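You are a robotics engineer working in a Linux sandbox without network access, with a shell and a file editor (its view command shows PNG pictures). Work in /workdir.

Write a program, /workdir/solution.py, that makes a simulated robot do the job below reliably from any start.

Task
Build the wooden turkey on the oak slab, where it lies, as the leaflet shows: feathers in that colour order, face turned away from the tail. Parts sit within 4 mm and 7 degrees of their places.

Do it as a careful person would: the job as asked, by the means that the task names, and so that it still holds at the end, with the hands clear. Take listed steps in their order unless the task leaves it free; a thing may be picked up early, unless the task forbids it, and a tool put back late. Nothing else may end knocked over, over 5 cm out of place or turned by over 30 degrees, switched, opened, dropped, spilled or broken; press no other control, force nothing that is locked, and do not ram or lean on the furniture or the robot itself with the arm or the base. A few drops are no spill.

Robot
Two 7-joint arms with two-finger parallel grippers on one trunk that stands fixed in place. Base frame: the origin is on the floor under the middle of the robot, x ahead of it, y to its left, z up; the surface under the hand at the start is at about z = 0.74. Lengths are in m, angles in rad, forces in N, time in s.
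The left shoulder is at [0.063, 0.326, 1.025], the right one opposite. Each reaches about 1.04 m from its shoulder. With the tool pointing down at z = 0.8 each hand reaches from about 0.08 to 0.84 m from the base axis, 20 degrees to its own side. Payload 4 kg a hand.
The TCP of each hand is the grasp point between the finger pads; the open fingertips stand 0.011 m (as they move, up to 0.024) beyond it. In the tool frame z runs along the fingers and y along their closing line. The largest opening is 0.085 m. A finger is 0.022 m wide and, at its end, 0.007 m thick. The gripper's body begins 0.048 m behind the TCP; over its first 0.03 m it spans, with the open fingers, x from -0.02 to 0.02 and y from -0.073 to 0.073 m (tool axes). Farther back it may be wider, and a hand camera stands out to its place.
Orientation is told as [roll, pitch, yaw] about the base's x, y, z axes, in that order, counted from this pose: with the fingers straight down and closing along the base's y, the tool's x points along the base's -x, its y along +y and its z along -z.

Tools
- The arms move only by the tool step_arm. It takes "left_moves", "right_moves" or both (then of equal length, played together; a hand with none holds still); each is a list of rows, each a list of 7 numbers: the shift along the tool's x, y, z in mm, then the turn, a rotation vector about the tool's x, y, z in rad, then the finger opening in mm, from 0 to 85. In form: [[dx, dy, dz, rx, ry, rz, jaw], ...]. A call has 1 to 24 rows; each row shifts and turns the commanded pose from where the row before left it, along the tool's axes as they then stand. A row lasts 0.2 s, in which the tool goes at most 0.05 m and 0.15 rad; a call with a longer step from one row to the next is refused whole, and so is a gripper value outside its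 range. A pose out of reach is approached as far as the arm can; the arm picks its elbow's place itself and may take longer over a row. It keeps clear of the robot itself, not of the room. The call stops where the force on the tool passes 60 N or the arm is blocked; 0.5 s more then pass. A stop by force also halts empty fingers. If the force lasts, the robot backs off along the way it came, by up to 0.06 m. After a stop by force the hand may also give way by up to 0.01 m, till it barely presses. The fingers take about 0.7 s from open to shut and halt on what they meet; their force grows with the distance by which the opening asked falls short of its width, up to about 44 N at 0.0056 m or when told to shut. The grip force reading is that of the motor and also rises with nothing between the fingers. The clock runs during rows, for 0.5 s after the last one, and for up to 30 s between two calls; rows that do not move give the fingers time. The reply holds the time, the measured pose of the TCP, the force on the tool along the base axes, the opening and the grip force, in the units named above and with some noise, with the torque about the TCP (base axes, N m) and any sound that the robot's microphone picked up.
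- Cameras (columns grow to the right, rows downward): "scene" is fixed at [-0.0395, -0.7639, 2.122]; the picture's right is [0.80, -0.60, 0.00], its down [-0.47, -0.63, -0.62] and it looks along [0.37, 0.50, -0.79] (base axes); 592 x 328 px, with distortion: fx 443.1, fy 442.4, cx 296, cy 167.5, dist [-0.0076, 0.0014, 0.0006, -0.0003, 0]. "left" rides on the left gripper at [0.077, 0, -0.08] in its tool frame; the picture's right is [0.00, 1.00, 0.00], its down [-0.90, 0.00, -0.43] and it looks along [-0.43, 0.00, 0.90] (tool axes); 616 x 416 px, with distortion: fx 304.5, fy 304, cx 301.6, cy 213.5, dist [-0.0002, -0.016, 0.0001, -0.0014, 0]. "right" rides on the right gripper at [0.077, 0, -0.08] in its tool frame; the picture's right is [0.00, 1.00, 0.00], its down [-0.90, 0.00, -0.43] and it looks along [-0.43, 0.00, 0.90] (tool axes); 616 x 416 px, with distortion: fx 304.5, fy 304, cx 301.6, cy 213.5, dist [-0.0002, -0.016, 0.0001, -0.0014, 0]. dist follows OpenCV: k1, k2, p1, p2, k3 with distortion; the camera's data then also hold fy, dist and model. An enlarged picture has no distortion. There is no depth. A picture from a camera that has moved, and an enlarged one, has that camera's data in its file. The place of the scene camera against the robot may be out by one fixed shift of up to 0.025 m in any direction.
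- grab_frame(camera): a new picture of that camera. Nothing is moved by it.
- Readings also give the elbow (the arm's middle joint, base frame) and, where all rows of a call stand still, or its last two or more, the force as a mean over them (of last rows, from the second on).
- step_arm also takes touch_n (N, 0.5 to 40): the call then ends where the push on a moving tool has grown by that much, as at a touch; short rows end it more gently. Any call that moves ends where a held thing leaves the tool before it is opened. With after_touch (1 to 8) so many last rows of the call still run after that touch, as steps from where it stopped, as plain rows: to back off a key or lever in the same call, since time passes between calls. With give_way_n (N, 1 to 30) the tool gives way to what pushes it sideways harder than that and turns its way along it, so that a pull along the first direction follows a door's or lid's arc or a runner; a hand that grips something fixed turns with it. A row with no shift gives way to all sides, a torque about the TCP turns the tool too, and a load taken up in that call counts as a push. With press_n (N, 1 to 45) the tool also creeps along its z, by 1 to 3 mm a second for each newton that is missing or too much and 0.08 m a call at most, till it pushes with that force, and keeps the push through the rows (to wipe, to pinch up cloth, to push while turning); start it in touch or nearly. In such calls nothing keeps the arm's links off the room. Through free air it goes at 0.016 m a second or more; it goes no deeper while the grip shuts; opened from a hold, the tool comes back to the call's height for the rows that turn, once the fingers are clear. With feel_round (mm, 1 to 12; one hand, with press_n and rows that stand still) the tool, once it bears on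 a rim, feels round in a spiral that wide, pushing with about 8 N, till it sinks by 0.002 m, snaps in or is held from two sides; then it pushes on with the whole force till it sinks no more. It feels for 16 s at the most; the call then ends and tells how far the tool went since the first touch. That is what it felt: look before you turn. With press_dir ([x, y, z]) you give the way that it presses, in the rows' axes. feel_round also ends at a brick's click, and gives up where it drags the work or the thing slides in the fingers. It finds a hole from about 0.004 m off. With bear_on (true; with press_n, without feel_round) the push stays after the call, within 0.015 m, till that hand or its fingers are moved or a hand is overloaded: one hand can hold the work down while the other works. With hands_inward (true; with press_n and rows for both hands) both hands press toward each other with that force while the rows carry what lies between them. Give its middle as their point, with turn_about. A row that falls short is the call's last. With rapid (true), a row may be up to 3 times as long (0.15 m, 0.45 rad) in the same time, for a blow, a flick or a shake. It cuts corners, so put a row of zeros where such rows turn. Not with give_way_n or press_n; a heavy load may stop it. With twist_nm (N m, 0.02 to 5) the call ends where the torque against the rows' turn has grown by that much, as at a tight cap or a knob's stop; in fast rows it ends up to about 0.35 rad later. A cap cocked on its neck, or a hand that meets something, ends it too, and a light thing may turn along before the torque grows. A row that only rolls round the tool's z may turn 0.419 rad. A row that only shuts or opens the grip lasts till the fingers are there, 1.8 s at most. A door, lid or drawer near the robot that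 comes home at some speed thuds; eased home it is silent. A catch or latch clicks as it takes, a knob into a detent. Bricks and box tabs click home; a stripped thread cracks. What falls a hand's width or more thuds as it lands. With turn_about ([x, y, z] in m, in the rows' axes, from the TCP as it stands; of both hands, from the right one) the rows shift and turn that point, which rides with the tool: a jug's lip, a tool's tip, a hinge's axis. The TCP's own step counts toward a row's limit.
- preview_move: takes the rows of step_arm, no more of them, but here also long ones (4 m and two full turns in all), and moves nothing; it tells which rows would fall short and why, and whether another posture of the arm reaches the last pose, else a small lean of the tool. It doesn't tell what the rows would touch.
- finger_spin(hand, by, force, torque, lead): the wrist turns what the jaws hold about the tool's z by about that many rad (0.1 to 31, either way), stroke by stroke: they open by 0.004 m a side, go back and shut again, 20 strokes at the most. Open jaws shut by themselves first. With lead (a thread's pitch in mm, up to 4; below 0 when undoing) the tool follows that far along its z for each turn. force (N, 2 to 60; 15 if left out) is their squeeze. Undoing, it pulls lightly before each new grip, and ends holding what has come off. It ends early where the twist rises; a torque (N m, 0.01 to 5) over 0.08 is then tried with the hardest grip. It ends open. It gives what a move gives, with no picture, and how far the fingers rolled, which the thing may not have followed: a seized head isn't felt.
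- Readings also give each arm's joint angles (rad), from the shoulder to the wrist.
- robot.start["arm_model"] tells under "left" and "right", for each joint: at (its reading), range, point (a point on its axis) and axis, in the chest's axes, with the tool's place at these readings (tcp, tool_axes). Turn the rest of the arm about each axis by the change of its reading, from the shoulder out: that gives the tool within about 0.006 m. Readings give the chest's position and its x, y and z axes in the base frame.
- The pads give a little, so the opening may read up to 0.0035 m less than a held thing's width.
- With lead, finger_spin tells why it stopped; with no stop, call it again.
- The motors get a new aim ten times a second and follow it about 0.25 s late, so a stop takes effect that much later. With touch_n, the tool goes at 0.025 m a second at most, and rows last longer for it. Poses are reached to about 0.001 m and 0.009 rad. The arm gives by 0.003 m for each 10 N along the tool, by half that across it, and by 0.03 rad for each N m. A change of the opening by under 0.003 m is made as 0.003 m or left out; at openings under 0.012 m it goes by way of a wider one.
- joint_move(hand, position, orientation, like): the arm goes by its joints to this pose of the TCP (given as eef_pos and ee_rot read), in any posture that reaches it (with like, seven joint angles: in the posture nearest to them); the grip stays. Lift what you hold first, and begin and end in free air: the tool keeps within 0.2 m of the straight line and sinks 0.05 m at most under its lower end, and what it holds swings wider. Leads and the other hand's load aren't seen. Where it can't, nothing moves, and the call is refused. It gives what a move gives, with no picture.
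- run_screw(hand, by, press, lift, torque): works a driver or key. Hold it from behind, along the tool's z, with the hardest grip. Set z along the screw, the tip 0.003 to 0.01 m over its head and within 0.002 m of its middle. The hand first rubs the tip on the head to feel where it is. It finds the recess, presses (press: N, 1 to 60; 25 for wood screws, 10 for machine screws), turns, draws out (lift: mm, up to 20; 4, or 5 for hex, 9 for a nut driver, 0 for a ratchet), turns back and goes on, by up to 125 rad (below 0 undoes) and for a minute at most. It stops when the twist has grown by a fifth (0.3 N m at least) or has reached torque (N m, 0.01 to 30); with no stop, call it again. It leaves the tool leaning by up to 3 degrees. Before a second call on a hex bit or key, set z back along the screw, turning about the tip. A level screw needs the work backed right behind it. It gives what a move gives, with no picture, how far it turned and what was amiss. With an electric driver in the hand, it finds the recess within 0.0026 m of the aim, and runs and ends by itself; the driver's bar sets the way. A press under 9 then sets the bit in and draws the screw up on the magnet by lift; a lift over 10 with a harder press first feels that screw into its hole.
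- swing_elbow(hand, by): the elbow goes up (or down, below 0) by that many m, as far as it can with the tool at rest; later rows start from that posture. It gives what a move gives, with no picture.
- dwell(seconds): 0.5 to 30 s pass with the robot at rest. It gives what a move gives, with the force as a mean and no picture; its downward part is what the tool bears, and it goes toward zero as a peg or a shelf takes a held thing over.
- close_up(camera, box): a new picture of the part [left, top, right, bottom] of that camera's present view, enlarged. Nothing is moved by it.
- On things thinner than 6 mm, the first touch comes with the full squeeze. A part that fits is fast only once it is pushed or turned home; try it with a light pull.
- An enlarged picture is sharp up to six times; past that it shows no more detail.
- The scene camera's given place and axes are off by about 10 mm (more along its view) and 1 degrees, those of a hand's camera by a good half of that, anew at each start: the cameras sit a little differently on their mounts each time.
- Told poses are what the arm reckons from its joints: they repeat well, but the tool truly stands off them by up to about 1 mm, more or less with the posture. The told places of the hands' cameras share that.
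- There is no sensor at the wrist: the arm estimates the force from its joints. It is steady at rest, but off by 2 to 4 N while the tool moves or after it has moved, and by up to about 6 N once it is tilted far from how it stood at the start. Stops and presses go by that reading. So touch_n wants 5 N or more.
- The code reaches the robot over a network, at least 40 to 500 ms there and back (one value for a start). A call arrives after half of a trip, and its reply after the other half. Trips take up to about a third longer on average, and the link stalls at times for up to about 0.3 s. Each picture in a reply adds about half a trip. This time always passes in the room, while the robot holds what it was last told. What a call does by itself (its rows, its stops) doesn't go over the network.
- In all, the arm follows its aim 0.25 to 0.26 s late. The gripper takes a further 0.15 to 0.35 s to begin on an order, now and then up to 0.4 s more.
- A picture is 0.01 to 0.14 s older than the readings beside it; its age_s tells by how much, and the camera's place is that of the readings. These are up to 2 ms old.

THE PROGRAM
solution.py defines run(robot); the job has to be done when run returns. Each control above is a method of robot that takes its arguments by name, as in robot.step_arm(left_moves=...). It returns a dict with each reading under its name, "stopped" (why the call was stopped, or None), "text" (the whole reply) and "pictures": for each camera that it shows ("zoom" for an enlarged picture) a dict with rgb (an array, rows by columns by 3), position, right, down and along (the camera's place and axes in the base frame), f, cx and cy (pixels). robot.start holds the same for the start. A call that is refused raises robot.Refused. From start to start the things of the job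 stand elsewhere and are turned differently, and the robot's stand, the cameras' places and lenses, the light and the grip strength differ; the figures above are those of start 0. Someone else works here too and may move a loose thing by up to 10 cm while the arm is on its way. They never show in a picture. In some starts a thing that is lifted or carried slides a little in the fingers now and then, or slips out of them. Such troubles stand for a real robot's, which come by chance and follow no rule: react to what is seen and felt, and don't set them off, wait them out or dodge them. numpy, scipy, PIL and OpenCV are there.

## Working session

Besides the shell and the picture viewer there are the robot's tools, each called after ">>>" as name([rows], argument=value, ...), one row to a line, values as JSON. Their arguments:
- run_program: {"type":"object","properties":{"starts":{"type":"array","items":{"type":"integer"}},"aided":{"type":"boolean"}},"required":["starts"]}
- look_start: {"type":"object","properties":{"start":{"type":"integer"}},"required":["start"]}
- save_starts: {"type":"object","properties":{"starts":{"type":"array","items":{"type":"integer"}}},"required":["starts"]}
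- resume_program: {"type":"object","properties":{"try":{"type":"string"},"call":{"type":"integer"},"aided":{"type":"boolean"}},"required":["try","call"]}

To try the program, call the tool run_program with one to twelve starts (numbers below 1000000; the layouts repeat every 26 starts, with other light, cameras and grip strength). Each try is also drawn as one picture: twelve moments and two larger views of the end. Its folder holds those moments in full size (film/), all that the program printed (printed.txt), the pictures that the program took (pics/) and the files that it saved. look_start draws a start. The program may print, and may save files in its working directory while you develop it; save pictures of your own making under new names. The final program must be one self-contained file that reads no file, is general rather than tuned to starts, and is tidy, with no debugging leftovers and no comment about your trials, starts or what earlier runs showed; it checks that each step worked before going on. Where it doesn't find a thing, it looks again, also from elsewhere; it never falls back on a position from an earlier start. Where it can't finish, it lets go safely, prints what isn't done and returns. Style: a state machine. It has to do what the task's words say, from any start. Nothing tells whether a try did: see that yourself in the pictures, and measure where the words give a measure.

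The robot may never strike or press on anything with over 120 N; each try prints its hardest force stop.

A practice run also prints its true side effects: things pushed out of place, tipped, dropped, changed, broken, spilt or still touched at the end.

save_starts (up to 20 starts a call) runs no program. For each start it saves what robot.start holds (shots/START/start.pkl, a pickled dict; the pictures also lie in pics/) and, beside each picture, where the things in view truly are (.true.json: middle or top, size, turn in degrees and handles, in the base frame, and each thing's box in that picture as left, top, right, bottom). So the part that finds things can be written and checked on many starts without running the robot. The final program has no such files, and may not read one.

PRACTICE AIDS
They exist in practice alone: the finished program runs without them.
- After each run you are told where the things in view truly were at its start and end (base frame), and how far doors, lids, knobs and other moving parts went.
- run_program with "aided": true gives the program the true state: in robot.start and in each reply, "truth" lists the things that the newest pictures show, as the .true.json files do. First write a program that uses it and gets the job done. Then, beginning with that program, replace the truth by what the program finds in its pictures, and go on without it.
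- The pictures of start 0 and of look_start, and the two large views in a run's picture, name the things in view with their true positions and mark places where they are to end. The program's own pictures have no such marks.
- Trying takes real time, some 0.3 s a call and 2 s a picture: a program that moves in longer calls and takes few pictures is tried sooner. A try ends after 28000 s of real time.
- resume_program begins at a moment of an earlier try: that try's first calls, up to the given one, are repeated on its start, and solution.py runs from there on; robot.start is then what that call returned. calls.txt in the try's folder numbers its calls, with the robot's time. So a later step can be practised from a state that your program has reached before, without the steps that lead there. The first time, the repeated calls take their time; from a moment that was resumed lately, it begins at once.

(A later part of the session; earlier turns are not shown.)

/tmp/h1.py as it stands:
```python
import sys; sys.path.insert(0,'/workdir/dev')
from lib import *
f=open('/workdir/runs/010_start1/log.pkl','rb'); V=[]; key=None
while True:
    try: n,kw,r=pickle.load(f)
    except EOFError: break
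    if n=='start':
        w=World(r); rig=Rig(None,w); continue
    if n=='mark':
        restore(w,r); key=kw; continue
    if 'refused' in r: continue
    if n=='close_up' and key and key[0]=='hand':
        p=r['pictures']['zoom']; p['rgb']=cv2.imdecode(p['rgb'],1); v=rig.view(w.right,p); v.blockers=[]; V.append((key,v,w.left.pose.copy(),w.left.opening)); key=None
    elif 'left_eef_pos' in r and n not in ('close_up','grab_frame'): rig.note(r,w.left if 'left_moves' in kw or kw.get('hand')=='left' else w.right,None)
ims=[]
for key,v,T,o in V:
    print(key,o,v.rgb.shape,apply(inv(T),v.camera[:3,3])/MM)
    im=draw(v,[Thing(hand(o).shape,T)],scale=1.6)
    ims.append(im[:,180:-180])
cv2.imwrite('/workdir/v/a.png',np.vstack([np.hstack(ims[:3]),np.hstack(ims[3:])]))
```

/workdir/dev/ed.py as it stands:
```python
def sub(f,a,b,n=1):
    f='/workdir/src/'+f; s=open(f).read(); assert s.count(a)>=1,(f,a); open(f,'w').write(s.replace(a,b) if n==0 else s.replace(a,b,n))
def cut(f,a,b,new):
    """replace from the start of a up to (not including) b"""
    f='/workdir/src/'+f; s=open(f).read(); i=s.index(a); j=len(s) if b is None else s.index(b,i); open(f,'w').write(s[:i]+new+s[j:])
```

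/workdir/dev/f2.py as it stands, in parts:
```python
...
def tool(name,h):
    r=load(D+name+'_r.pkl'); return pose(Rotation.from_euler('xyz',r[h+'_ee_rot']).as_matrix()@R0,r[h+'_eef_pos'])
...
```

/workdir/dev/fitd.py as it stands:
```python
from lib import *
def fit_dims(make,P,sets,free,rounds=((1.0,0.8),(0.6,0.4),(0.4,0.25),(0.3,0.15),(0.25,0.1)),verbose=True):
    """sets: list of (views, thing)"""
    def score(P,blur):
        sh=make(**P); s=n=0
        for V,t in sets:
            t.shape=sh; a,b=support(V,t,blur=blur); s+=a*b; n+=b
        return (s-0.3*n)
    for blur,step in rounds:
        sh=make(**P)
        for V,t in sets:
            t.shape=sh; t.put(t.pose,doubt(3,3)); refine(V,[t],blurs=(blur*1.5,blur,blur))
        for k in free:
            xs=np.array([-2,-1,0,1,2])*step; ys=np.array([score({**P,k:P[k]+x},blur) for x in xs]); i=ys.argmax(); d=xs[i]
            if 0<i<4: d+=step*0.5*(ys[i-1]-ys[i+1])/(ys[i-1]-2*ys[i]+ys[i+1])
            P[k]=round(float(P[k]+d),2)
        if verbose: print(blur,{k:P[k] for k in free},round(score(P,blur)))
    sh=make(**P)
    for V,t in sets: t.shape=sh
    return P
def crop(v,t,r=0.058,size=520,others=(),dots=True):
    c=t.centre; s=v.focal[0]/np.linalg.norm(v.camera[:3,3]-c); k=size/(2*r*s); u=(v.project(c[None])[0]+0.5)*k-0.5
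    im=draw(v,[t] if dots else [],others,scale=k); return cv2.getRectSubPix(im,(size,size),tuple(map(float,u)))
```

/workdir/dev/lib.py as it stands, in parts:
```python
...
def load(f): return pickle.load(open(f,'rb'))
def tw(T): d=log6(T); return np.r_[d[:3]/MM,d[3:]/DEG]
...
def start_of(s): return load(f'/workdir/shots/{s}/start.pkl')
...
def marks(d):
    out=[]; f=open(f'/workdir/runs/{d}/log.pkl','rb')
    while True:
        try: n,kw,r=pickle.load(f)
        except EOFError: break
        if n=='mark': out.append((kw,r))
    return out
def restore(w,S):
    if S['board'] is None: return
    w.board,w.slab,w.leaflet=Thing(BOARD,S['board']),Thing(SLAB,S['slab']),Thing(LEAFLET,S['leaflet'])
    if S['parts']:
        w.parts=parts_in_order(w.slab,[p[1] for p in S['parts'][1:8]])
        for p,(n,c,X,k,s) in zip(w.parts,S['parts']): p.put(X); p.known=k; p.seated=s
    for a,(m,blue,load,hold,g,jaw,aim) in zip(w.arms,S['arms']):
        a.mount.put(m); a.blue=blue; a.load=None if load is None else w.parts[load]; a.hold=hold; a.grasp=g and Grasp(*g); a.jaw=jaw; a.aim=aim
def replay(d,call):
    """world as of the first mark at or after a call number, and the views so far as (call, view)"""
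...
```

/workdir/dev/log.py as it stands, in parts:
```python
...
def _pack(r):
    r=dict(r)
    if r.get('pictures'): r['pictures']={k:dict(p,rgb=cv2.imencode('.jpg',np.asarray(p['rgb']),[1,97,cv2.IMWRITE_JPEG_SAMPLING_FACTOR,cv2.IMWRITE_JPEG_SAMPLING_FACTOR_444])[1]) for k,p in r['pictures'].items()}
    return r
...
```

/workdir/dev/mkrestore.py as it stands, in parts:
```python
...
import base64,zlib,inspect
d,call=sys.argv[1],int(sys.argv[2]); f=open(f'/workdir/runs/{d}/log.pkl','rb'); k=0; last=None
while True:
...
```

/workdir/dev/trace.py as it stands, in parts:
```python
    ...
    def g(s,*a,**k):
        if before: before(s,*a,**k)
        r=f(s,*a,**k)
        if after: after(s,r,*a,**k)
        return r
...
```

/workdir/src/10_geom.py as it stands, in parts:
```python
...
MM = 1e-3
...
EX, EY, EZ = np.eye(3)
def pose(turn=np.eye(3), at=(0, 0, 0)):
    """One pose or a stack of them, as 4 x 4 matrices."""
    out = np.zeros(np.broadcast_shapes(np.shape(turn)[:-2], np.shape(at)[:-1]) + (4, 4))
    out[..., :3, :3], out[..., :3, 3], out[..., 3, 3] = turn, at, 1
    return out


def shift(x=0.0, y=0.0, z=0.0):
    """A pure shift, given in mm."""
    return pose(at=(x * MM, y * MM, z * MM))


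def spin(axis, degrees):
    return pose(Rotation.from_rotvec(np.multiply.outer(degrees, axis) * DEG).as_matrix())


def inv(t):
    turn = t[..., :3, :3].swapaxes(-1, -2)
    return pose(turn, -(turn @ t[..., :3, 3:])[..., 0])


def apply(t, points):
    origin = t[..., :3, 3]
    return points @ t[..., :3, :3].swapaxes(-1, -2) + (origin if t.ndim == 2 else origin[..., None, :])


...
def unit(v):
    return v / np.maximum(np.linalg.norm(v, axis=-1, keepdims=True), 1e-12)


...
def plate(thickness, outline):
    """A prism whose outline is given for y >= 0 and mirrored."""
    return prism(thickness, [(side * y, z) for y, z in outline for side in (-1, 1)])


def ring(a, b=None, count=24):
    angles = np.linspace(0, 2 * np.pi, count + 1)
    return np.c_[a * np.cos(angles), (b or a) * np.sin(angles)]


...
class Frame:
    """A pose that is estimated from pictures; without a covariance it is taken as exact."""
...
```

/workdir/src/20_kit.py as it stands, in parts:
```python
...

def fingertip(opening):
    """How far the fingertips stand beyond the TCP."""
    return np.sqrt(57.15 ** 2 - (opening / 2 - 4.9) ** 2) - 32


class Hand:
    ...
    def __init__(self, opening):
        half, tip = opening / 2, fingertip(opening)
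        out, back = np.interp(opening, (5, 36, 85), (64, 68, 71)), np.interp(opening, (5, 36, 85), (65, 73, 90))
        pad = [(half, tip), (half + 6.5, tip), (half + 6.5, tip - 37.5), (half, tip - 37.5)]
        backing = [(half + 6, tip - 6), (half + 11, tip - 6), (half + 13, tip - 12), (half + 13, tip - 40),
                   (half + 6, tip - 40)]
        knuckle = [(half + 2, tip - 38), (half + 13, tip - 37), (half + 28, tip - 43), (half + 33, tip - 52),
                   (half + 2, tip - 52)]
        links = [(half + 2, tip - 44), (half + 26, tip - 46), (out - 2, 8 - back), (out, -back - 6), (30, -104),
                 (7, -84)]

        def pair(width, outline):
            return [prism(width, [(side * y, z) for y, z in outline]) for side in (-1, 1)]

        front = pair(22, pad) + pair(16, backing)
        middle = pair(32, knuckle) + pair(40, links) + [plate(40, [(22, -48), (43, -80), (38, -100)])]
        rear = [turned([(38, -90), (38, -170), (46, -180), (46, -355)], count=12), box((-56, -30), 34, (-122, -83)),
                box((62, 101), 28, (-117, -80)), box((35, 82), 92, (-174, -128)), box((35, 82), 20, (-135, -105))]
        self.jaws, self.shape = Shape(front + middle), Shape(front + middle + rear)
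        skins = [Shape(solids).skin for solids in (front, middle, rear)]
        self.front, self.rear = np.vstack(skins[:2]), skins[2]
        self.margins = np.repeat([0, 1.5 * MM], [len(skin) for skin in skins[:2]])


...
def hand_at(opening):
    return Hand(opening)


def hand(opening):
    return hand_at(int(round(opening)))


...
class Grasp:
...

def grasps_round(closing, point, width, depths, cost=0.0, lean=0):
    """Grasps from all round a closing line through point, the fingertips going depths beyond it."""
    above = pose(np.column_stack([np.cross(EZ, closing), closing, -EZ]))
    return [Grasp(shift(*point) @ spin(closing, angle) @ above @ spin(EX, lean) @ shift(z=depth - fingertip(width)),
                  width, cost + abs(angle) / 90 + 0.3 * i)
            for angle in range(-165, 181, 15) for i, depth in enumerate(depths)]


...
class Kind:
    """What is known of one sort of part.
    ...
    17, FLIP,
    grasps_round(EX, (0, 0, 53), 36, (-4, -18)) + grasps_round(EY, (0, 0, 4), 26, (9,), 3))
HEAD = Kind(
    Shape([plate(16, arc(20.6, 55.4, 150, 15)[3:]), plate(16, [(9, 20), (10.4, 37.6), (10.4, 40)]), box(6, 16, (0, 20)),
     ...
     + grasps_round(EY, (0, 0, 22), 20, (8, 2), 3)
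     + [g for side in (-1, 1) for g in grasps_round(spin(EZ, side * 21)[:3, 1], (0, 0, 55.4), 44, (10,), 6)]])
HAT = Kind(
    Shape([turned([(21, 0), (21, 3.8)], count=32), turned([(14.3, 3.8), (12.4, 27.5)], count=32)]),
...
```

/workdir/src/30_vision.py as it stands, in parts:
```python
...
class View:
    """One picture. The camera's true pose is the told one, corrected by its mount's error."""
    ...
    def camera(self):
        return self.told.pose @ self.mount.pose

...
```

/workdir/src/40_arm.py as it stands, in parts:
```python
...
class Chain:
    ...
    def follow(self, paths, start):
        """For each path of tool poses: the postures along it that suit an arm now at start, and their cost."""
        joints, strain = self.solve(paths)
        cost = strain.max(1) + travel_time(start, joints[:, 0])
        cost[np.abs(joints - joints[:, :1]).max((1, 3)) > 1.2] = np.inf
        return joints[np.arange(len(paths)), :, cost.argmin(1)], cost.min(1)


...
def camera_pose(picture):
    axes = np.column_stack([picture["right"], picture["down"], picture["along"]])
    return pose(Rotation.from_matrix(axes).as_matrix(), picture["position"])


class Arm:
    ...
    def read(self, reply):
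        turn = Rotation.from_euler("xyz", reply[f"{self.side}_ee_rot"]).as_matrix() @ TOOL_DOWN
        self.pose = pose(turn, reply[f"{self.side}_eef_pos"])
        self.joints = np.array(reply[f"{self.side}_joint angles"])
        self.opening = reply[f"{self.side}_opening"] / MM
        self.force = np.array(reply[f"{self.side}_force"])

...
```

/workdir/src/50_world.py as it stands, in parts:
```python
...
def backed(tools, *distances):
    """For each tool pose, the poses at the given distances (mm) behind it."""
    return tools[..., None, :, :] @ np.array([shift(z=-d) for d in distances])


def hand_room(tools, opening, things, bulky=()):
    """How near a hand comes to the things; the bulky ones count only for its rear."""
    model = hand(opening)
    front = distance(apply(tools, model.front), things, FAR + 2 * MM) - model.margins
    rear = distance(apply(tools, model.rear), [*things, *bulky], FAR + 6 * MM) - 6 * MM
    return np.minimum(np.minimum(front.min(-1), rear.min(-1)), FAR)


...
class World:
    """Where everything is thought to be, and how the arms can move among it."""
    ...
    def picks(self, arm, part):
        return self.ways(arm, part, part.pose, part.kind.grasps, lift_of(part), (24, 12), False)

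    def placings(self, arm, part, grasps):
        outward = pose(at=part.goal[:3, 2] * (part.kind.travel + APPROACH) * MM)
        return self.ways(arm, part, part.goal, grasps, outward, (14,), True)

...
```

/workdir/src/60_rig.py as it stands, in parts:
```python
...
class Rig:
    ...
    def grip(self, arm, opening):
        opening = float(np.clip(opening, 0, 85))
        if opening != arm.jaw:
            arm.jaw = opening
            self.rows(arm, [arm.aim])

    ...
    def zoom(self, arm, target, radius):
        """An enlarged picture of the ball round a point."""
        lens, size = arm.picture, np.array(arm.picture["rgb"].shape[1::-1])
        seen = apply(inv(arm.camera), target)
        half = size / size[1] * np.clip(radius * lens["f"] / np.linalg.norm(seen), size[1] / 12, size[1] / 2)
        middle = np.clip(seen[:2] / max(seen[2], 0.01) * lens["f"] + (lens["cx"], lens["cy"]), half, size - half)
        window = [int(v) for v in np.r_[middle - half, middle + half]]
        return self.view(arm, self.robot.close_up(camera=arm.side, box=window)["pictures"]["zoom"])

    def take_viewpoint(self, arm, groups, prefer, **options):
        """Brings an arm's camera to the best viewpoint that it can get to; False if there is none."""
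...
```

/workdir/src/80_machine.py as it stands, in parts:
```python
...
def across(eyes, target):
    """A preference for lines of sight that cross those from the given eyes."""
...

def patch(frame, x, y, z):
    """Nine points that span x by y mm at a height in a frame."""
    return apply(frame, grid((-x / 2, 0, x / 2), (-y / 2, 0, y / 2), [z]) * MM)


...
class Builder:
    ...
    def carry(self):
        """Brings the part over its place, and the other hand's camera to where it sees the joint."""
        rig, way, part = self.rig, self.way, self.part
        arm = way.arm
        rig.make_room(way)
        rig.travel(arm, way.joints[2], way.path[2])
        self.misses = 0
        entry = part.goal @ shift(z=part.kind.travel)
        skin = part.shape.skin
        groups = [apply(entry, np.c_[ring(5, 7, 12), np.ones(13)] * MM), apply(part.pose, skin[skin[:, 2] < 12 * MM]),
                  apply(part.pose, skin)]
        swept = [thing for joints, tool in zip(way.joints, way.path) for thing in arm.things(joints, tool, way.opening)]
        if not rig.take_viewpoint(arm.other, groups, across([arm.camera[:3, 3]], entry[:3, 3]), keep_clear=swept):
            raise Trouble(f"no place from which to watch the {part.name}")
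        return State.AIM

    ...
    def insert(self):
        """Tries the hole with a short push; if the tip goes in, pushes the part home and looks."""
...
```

View /workdir/v/a.png

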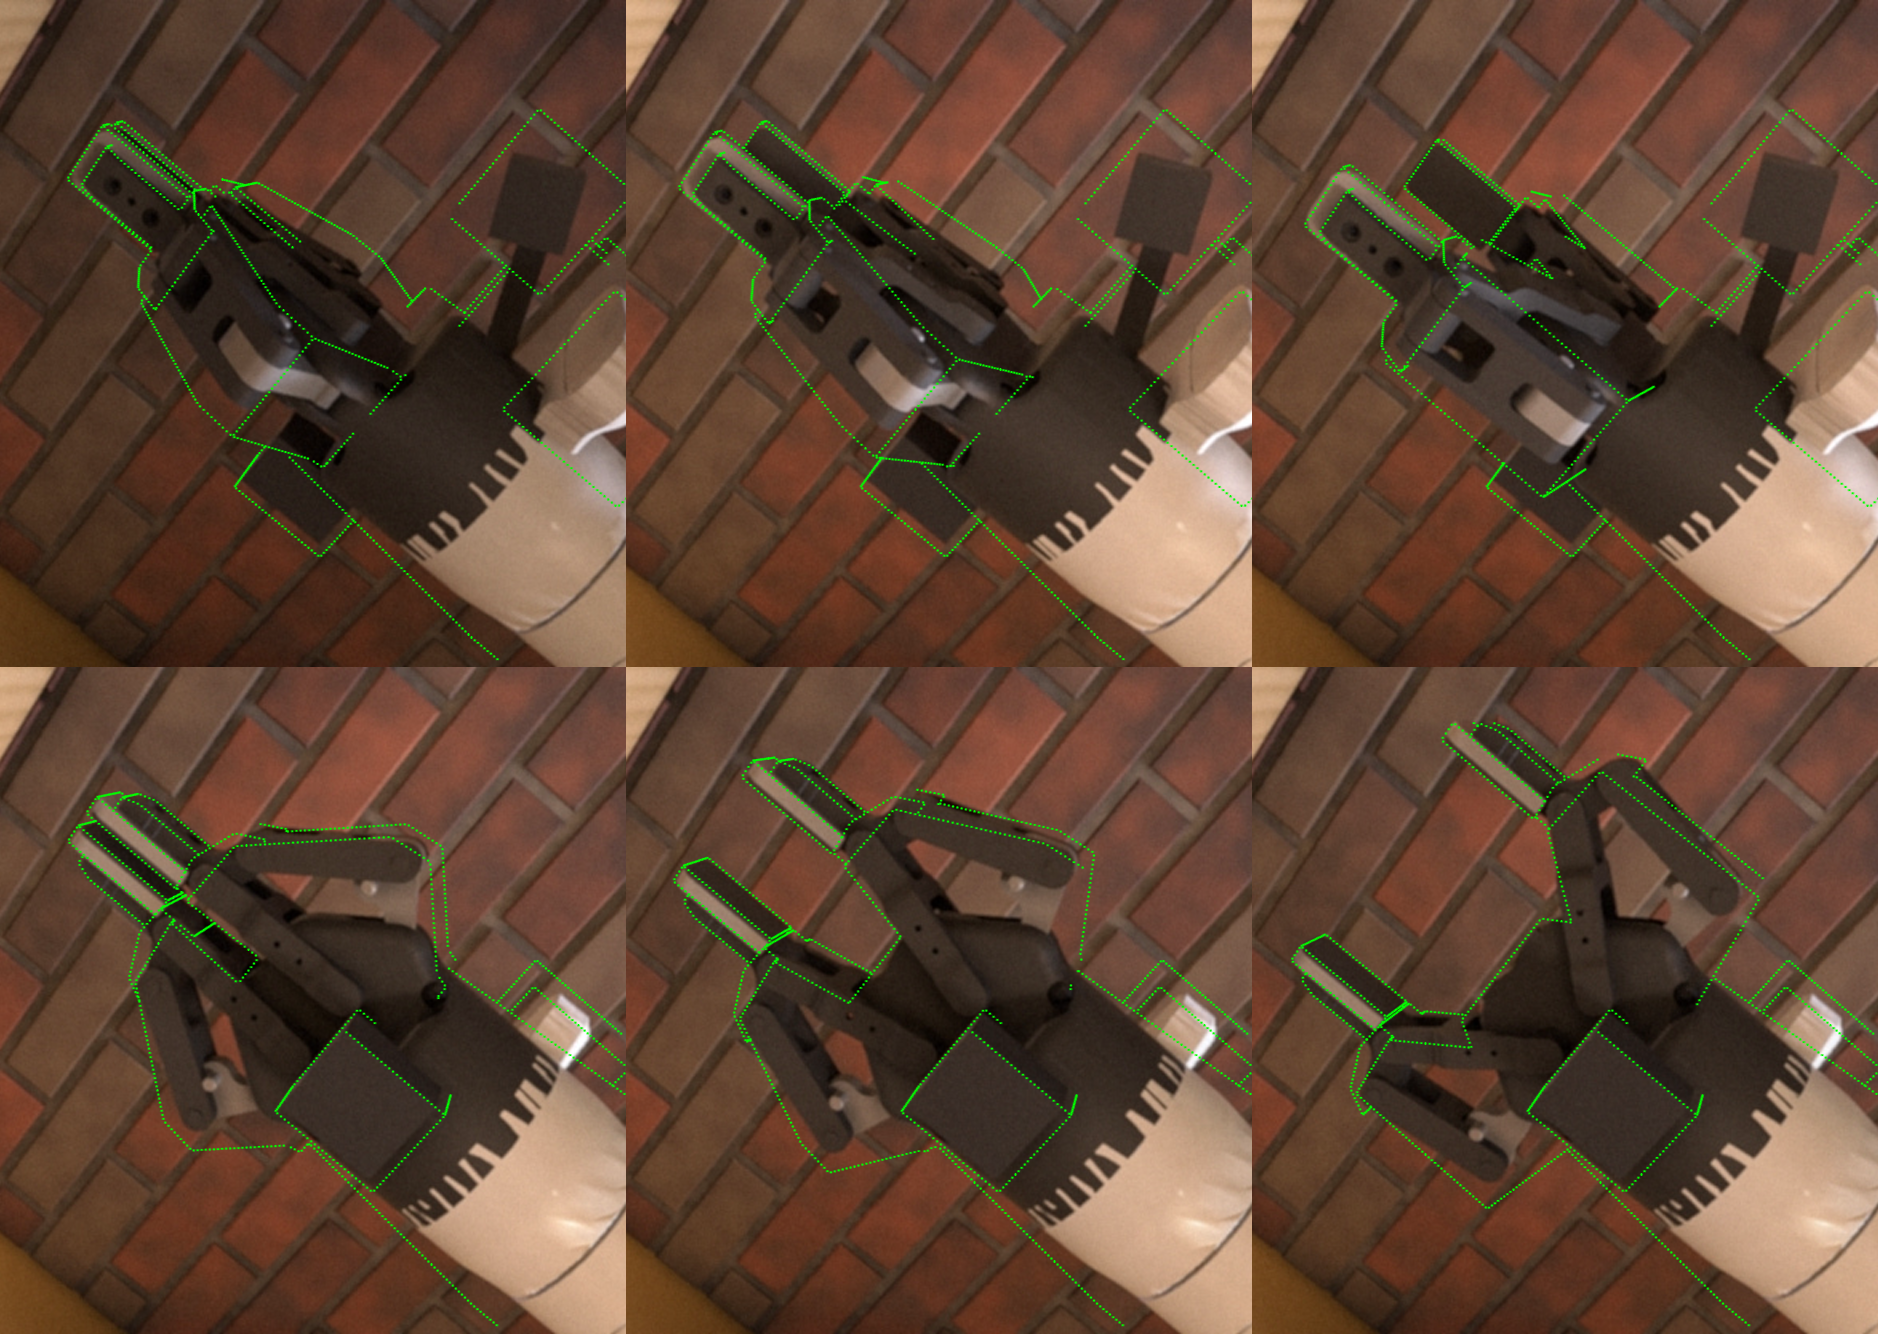

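View /workdir/start0/pics/000_scene.png

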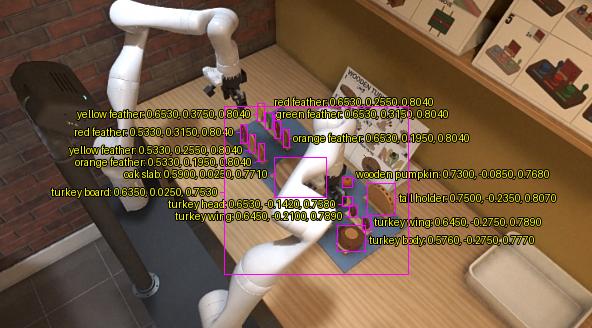

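```bash
cd /workdir; PYTHONPATH=dev python3 - <<'E'
from ed import *
cut('20_kit.py','        knuckle = [','        def pair(','''        knuckle = [(half + 2, tip - 38), (half + 13, tip - 37), (half + 28, tip - 43), (half + 33, tip - 52),
                   (half + 2, tip - 52)]
        outer = [(half + 14, tip - 44), (half + 26, tip - 46), (out - 2, 8 - back), (out, -back - 6), (30, -104),
                 (20, -90)]
        inner = np.vstack([ring(6.5, count=8) + joint for joint in ((12.7, -76.5), (half + 7.8, tip - 44.5))])

''')
sub('20_kit.py',"        middle = pair(32, knuckle) + pair(40, links) + [plate(40, [(22, -48), (43, -80), (38, -100)])]",
"        middle = pair(28, knuckle) + pair(29, outer) + pair(39, inner) + [plate(40, [(22, -48), (43, -80), (38, -100)])]")
sub('20_kit.py',"    return hand_at(int(round(opening)))","    return hand_at(min(int(round(opening)), WIDEST))")
sub('20_kit.py',"\n\ndef fingertip(opening):","\nWIDEST = 85\n\n\ndef fingertip(opening):")
sub('20_kit.py','''def grasps_round(closing, point, width, depths, cost=0.0, lean=0):''','''def grasps_round(closing, point, width, depths, cost=0.0, lean=0, angles=range(-165, 181, 15)):''')
sub('20_kit.py',"            for angle in range(-165, 181, 15) for i, depth in enumerate(depths)]",'''            for angle in angles for i, depth in enumerate(depths)]


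def on_rim(turn):
    """Grasps on a chord of the body's disc, which is wider than the hand opens; turn is round its axis."""
    about = shift(z=53) @ spin(EX, turn) @ shift(z=-53)
    grasps = (grasps_round(EY, (0, 0, 69), 80, (0,), 0, angles=[0])
              + grasps_round(EY, (0, 0, 80), 80, (10,), 3, angles=(-90, 90)))
    return [Grasp(about @ g.tool, g.width, g.cost + abs(turn) / 45) for g in grasps]''')
sub('20_kit.py',"    grasps_round(EX, (0, 0, 53), 36, (-4, -18)) + grasps_round(EY, (0, 0, 4), 26, (9,), 3))",
"    grasps_round(EX, (0, 0, 53), 36, (-4, -18)) + grasps_round(EY, (0, 0, 4), 26, (9,), 3)\n    + [g for turn in range(-45, 46, 15) for g in on_rim(turn)])")
cut('20_kit.py',"     + [g for side in (-1, 1) for g in grasps_round(spin(EZ, side * 21)","HAT = Kind(",'''     + grasps_round(EX, (0, 0, 8), 6, (7,), 3)
     + [g for side in (-1, 1) for g in grasps_round(spin(EZ, side * 21)[:3, 1], (0, 0, 55.4), 44, (10,), 7)
        + grasps_round(spin(EZ, side * 36)[:3, 1], (0, 0, 23), 25, (7,), 5)]])
''')
sub('60_rig.py',"np.clip(opening, 0, 85)","np.clip(opening, 0, WIDEST)")
sub('80_machine.py','''def patch(frame''','''def square_to(sight, axis):
    """A preference for lines of sight at right angles both to another one and to an axis."""
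    way = unit(np.cross(sight, axis))
    return lambda tools, sights, share: 30 * (1 - np.abs(sights @ way)) + 12 * (1 - share)


def patch(frame''')
sub('80_machine.py',"        if not rig.take_viewpoint(arm.other, groups, across([arm.camera[:3, 3]], entry[:3, 3]), keep_clear=swept):",
"        prefer = square_to((entry - arm.camera)[:3, 3], entry[:3, 2])\n        if not rig.take_viewpoint(arm.other, groups, prefer, keep_clear=swept):")
E
python3 /tmp/h1.py >/dev/null; cd dev; (time python3 sim.py 009_start1,009_start22 tail,body,wing,head) > /tmp/a.txt 2>&1 &
cd /workdir/dev; time python3 sim.py 009_start19,009_start17,009_start2 tail,body,head; wait; cat /tmp/a.txt
```

```text
  tail: Rw20z110c0.0t0 -> t0 watch[ 0.8  0.  -0.6] 24s
  body: TROUBLE PICK the arms cannot get out of each other's way 4s
  head: Rw44z59c7.8t13 Lw20z6c4.8t44 Rw41z67c1.5t37 -> t0 watch[-0.3 -0.8 -0.5] 71s
009_start19 sim 99 joint moves 0 cpu 49
  tail: Rw20z108c0.2t15 -> t15 watch[ 0.9  0.  -0.5] 30s
  body: Rw36z64c1.1t64 Lw80z76c4.7t33 -> t90 watch[ 0.2  0.9 -0.5] 57s
  head: TROUBLE PICK no way to bring the head to its place 0s
009_start17 sim 88 joint moves 2 cpu 19
  tail: TROUBLE PICK no way to bring the tail to its place 0s
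  body: Rw80z74c1.0t45 Lw80z76c4.7t85 -> t90 watch[-0.1  0.9 -0.5] 58s
  head: TROUBLE PICK no way to bring the head to its place 0s
009_start2 sim 58 joint moves 4 cpu 26
  tail: Rw20z110c0.0t0 -> t0 watch[ 0.8 -0.2 -0.5] 29s
  body: Rw36z95c0.3t0 Lw80z80c4.0t32 TROUBLE CARRY no free way for the left arm 42s
  wing: Rw6z73c0.5t15 -> t80 watch[ 0.9 -0.1 -0.4] 33s
  wing: Rw36z55c3.5t45 TROUBLE CARRY no free way for the right arm 30s
  head: TROUBLE PICK no way to bring the head to its place 0s
009_start1 sim 134 joint moves 5 cpu 59
  tail: Rw20z110c0.0t0 -> t0 watch[ 0.7 -0.2 -0.6] 26s
  body: Rw26z4c4.0t0 Lw80z80c4.0t91 TROUBLE CARRY no free way for the left arm 44s
  wing: Rw6z73c0.5t15 -> t80 watch[ 0.8 -0.1 -0.6] 31s
  wing: Lw36z57c3.3t30 -> t69 watch[ 0.2  0.4 -0.9] 39s
  head: TROUBLE PICK no way to bring the head to its place 0s
009_start22 sim 140 joint moves 2 cpu 41

real	1m40.751s
user	1m40.297s
sys	0m0.639s
real	1m34.895s
user	1m32.466s
sys	0m1.151s
```

```bash
cd /workdir; PYTHONPATH=dev python3 - <<'E'
from ed import *
sub('20_kit.py',"    grasps = (grasps_round(EY, (0, 0, 69), 80, (0,), 0, angles=[0])","    grasps = (grasps_round(EY, (-9, 0, 69), 80, (0,), 0, angles=[0])")
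E
cat > dev/why.py <<'E'
from lib import *
def world_of(d,upto):
    s=int(d.split('start')[1]); S=[m for k,m in marks(d) if m['parts'] and all(p[3] for p in m['parts'])][0]; w=World(start_of(s%26)); restore(w,S)
    for p in w.parts:
        if p.name==upto: return w,p
        p.pose=p.goal; p.seated=True
def gname(g):
    return f"w{g.width}"
def summ(ways):
    by={}
    for y in ways: by.setdefault((y.arm.side[0],y.grasp.width),[]).append(y)
    return '; '.join(f"{k[0]}{k[1]} n{len(v)} c{v[0].cost:.0f} t{np.degrees(np.arccos(-v[0].path[1,2,2])):.0f} z{v[0].grasp.tool[:3,2].round(1)}" for k,v in by.items())
if __name__=='__main__':
    for d in sys.argv[1].split(','):
        w,p=world_of(d,sys.argv[2]); print(d,'at(board)',apply(inv(w.board.pose),p.centre)/MM,'up',p.pose[2,:3],'axis',p.pose[:3,2],'board',w.board.pose[:3,3],tw(w.board.pose)[5].round(1))
        for a in w.arms: print('  pick',summ(w.picks(a,p)))
        for a in w.arms: print('  place',summ(w.placings(a,p,p.kind.grasps)))
E
cd dev; python3 why.py 009_start1,009_start19 body; python3 why.py 009_start2 tail; python3 why.py 009_start1,009_start2,009_start17,009_start22 head
```

```text
009_start1 at(board) [  58.   -430.13   38.01] up [0. 0. 1.] axis [-0. -0.  1.] board [ 0.59 -0.08  0.75] 0.0
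  pick 
  pick r80 n10 c2 t0 z[ 0.  0. -1.]; r36 n14 c3 t0 z[ 0.  0. -1.]
  place l80 n10 c2 t0 z[ 0.  0. -1.]
  place r80 n11 c3 t0 z[ 0.  0. -1.]
009_start19 at(board) [  15.27 -167.32   46.58] up [-0. -0.  1.] axis [ 0. -0.  1.] board [0.59 0.02 0.75] -0.1
  pick l36 n18 c2 t15 z[ 0.  -0.3 -1. ]; l80 n6 c3 t15 z[ 0.  -0.3 -1. ]
  pick r36 n18 c2 t15 z[ 0.  -0.3 -1. ]; r80 n8 c3 t15 z[ 0.   0.3 -1. ]
  place l80 n11 c2 t0 z[ 0.  0. -1.]
  place r80 n10 c2 t0 z[ 0.  0. -1.]
009_start2 at(board) [ 160.   -260.     59.35] up [-0. -0.  1.] axis [0. 0. 1.] board [0.64 0.12 0.75] 0.1
  pick 
  pick 
  place l20 n10 c2 t0 z[ 0.  0. -1.]
  place r20 n5 c2 t30 z[ 0.  -0.5 -0.9]
009_start1 at(board) [ -18.33 -268.47   10.42] up [0.83 0.55 0.11] axis [0.99 0.12 0.11] board [ 0.59 -0.08  0.75] 0.0
  pick 
  pick 
  place l41 n28 c3 t15 z[ 0.3  0.  -1. ]; l16 n4 c8 t15 z[-0.  -0.3 -1. ]; l44 n28 c8 t0 z[ 0.  0. -1.]
  place r41 n31 c4 t0 z[ 0.  0. -1.]; r16 n6 c8 t15 z[ 0.  -0.3 -1. ]; r44 n23 c9 t0 z[ 0.  0. -1.]
009_start2 at(board) [  90.74 -220.82    9.95] up [ 0.92 -0.24  0.3 ] axis [ 0.03 -0.95  0.3 ] board [0.64 0.12 0.75] 0.1
  pick 
  pick 
  place l41 n24 c5 t30 z[ 0.5 -0.  -0.9]; l16 n6 c7 t15 z[ 0.  -0.3 -1. ]; l44 n20 c10 t30 z[ 0.5  0.2 -0.9]
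  place r41 n24 c4 t30 z[ 0.5 -0.  -0.9]; r16 n2 c7 t15 z[ 0.   0.3 -1. ]; r44 n24 c9 t15 z[ 0.2 -0.1 -1. ]
009_start17 at(board) [ 265.66 -319.46    1.36] up [ 0.82 -0.54  0.2 ] axis [-0.63 -0.75  0.2 ] board [0.59 0.03 0.75] 0.1
  pick 
  pick 
  place l41 n31 c4 t0 z[ 0.  0. -1.]; l16 n6 c8 t15 z[ 0.   0.3 -1. ]; l44 n22 c9 t0 z[ 0.  0. -1.]
  place r41 n28 c3 t0 z[ 0.  0. -1.]; r16 n6 c8 t15 z[ 0.   0.3 -1. ]; r44 n28 c8 t0 z[ 0.  0. -1.]
009_start22 at(board) [   4.87 -217.23   10.16] up [0.83 0.55 0.12] axis [ 0.55 -0.83  0.12] board [0.59 0.02 0.75] 0.1
  pick 
  pick 
  place l41 n31 c3 t0 z[ 0.  0. -1.]; l16 n6 c8 t15 z[-0.  -0.3 -1. ]; l44 n23 c8 t0 z[ 0.  0. -1.]
  place r41 n28 c4 t0 z[ 0.  0. -1.]; r16 n6 c8 t15 z[ 0.   0.3 -1. ]; r44 n28 c9 t0 z[ 0.  0. -1.]
```

```bash
cd /workdir/dev; cat > /tmp/w2.py <<'E'
import sys; sys.path.insert(0,'/workdir/dev')
from why import *
from fitd import crop
def best(w,p,gs):
    out={}
    things=w.things(p)
    for g in gs:
        for turn in p.kind.turns:
            T=p.pose@turn@g.tool
            if T[2,2]>-0.1: continue
            sweep=backed(T,0,18,36)
            rs=[(min(hand_room(T,g.width,[t]),hand_room(sweep,g.width+12,[t]).min()),i) for i,t in enumerate(things)]
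            r,i=min(rs); reach=[np.isfinite(a.chain.follow(backed(T,55,0)[None],a.joints)[1][0]) for a in w.arms]
            out.setdefault(g.width,[]).append((round(r/MM,1),getattr(things[i],'name',i),round(np.degrees(np.arccos(-T[2,2]))),[int(x) for x in reach]))
    for k,v in out.items(): print('  ',k,sorted(v,key=lambda x:-x[0])[:4])
if __name__=='__main__':
  ims=[]
  for d in sys.argv[1].split(','):
    w,p=world_of(d,sys.argv[2]); print(d); best(w,p,p.kind.grasps)
    if sys.argv[2]=='tail': continue
    tr=open(f'/workdir/runs/{d}/trace.txt').read()
    w2,V,S=replay(d,1000) if 0 else (None,None,None)
    f=open(f'/workdir/runs/{d}/log.pkl','rb'); key=None; got=[]
    while True:
        try: n,kw,r=pickle.load(f)
        except EOFError: break
        if n=='mark': key=kw
        elif n=='close_up' and key[0]=='examine' and np.linalg.norm(key[2]-p.centre)<0.03:
            q=r['pictures']['zoom']; q['rgb']=cv2.imdecode(q['rgb'],1); a=w.left if kw['camera']=='left' else w.right; got.append(View(q,Frame(camera_pose(q)),a.mount))
    ims.append(np.vstack([crop(v,p,0.075,420) for v in got[-2:]]))
  if ims: cv2.imwrite('/workdir/v/a.png',np.hstack(ims))
E
python3 /tmp/w2.py 009_start2 tail; python3 /tmp/w2.py 009_start1,009_start2,009_start17,009_start22 head
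```

```text
009_start2
   20 [(np.float64(20.0), 0, 60, [0, 0]), (np.float64(20.0), 0, 60, [0, 0]), (np.float64(20.0), 0, 45, [0, 0]), (np.float64(20.0), 0, 45, [0, 0])]
009_start1
   16 [(np.float64(-15.8), 1, 75, [0, 0]), (np.float64(-21.9), 1, 75, [0, 0]), (np.float64(-64.9), 3, 84, [0, 0]), (np.float64(-64.9), 3, 84, [0, 0])]
   41 [(np.float64(-3.7), 4, 34, [1, 1]), (np.float64(-3.8), 4, 34, [0, 1]), (np.float64(-4.0), 4, 48, [0, 0]), (np.float64(-4.0), 4, 34, [0, 1])]
   20 [(np.float64(-0.8), 4, 34, [1, 1]), (np.float64(-0.9), 4, 34, [1, 1]), (np.float64(-0.9), 4, 34, [1, 1]), (np.float64(-3.2), 4, 40, [1, 1])]
   44 [(np.float64(0.4), 4, 14, [0, 1]), (np.float64(0.4), 4, 14, [0, 1]), (np.float64(0.1), 4, 15, [0, 1]), (np.float64(0.1), 4, 15, [0, 0])]
   25 [(np.float64(-4.7), 4, 24, [0, 1]), (np.float64(-6.0), 4, 24, [0, 0]), (np.float64(-6.3), 4, 22, [0, 1]), (np.float64(-7.0), 4, 37, [0, 0])]
009_start2
   16 [(np.float64(-5.4), 4, 69, [0, 0]), (np.float64(-5.4), 4, 69, [0, 0]), (np.float64(-10.1), 1, 73, [0, 1]), (np.float64(-10.1), 1, 73, [0, 1])]
   41 [(np.float64(-7.2), 4, 18, [0, 1]), (np.float64(-7.3), 4, 14, [1, 1]), (np.float64(-7.6), 4, 30, [0, 1]), (np.float64(-7.6), 4, 30, [0, 1])]
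   20 [(np.float64(-2.1), 4, 14, [1, 1]), (np.float64(-2.9), 4, 14, [1, 1]), (np.float64(-8.9), 'orange feather', 22, [1, 1]), (np.float64(-8.9), 'orange feather', 22, [1, 1])]
   44 [(np.float64(-3.7), 4, 7, [0, 0]), (np.float64(-3.7), 4, 7, [0, 0]), (np.float64(-5.3), 4, 14, [0, 1]), (np.float64(-5.3), 4, 14, [0, 1])]
   25 [(np.float64(-3.9), 4, 52, [0, 0]), (np.float64(-7.0), 4, 66, [0, 0]), (np.float64(-7.0), 1, 53, [1, 1]), (np.float64(-8.3), 4, 48, [1, 1])]
009_start17
   16 [(np.float64(-15.3), 1, 70, [0, 1]), (np.float64(-15.3), 1, 70, [0, 1]), (np.float64(-27.0), 1, 78, [0, 1]), (np.float64(-39.7), 1, 78, [0, 1])]
   41 [(np.float64(-3.2), 1, 33, [0, 1]), (np.float64(-3.2), 1, 33, [0, 1]), (np.float64(-5.1), 1, 35, [0, 1]), (np.float64(-5.5), 1, 36, [0, 1])]
   20 [(np.float64(-2.7), 1, 33, [0, 1]), (np.float64(-7.7), 1, 33, [0, 1]), (np.float64(-14.7), 3, 33, [0, 1]), (np.float64(-19.5), 3, 35, [0, 0])]
   44 [(np.float64(0.9), 1, 13, [0, 1]), (np.float64(-1.4), 1, 22, [0, 1]), (np.float64(-1.4), 1, 22, [0, 1]), (np.float64(-2.8), 1, 35, [0, 1])]
   25 [(np.float64(-19.7), 1, 67, [0, 1]), (np.float64(-19.7), 1, 67, [0, 1]), (np.float64(-21.8), 1, 68, [1, 1]), (np.float64(-21.8), 1, 68, [1, 1])]
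009_start22
   16 [(np.float64(-15.8), 1, 75, [0, 0]), (np.float64(-22.0), 1, 75, [0, 0]), (np.float64(-27.6), 1, 83, [0, 0]), (np.float64(-46.1), 1, 83, [0, 0])]
   41 [(np.float64(-6.3), 4, 34, [0, 0]), (np.float64(-7.5), 4, 39, [0, 0]), (np.float64(-7.5), 4, 39, [0, 0]), (np.float64(-7.9), 4, 48, [0, 0])]
   20 [(np.float64(-7.4), 'red feather', 34, [0, 0]), (np.float64(-7.4), 'red feather', 34, [0, 0]), (np.float64(-7.7), 'orange feather', 40, [1, 0]), (np.float64(-8.8), 'red feather', 34, [0, 0])]
   44 [(np.float64(-5.8), 4, 14, [0, 1]), (np.float64(-6.0), 4, 39, [1, 1]), (np.float64(-6.1), 4, 40, [0, 0]), (np.float64(-6.4), 4, 15, [0, 1])]
   25 [(np.float64(-5.4), 4, 9, [0, 1]), (np.float64(-5.4), 4, 9, [0, 1]), (np.float64(-5.9), 4, 23, [0, 1]), (np.float64(-5.9), 4, 23, [0, 1])]
```

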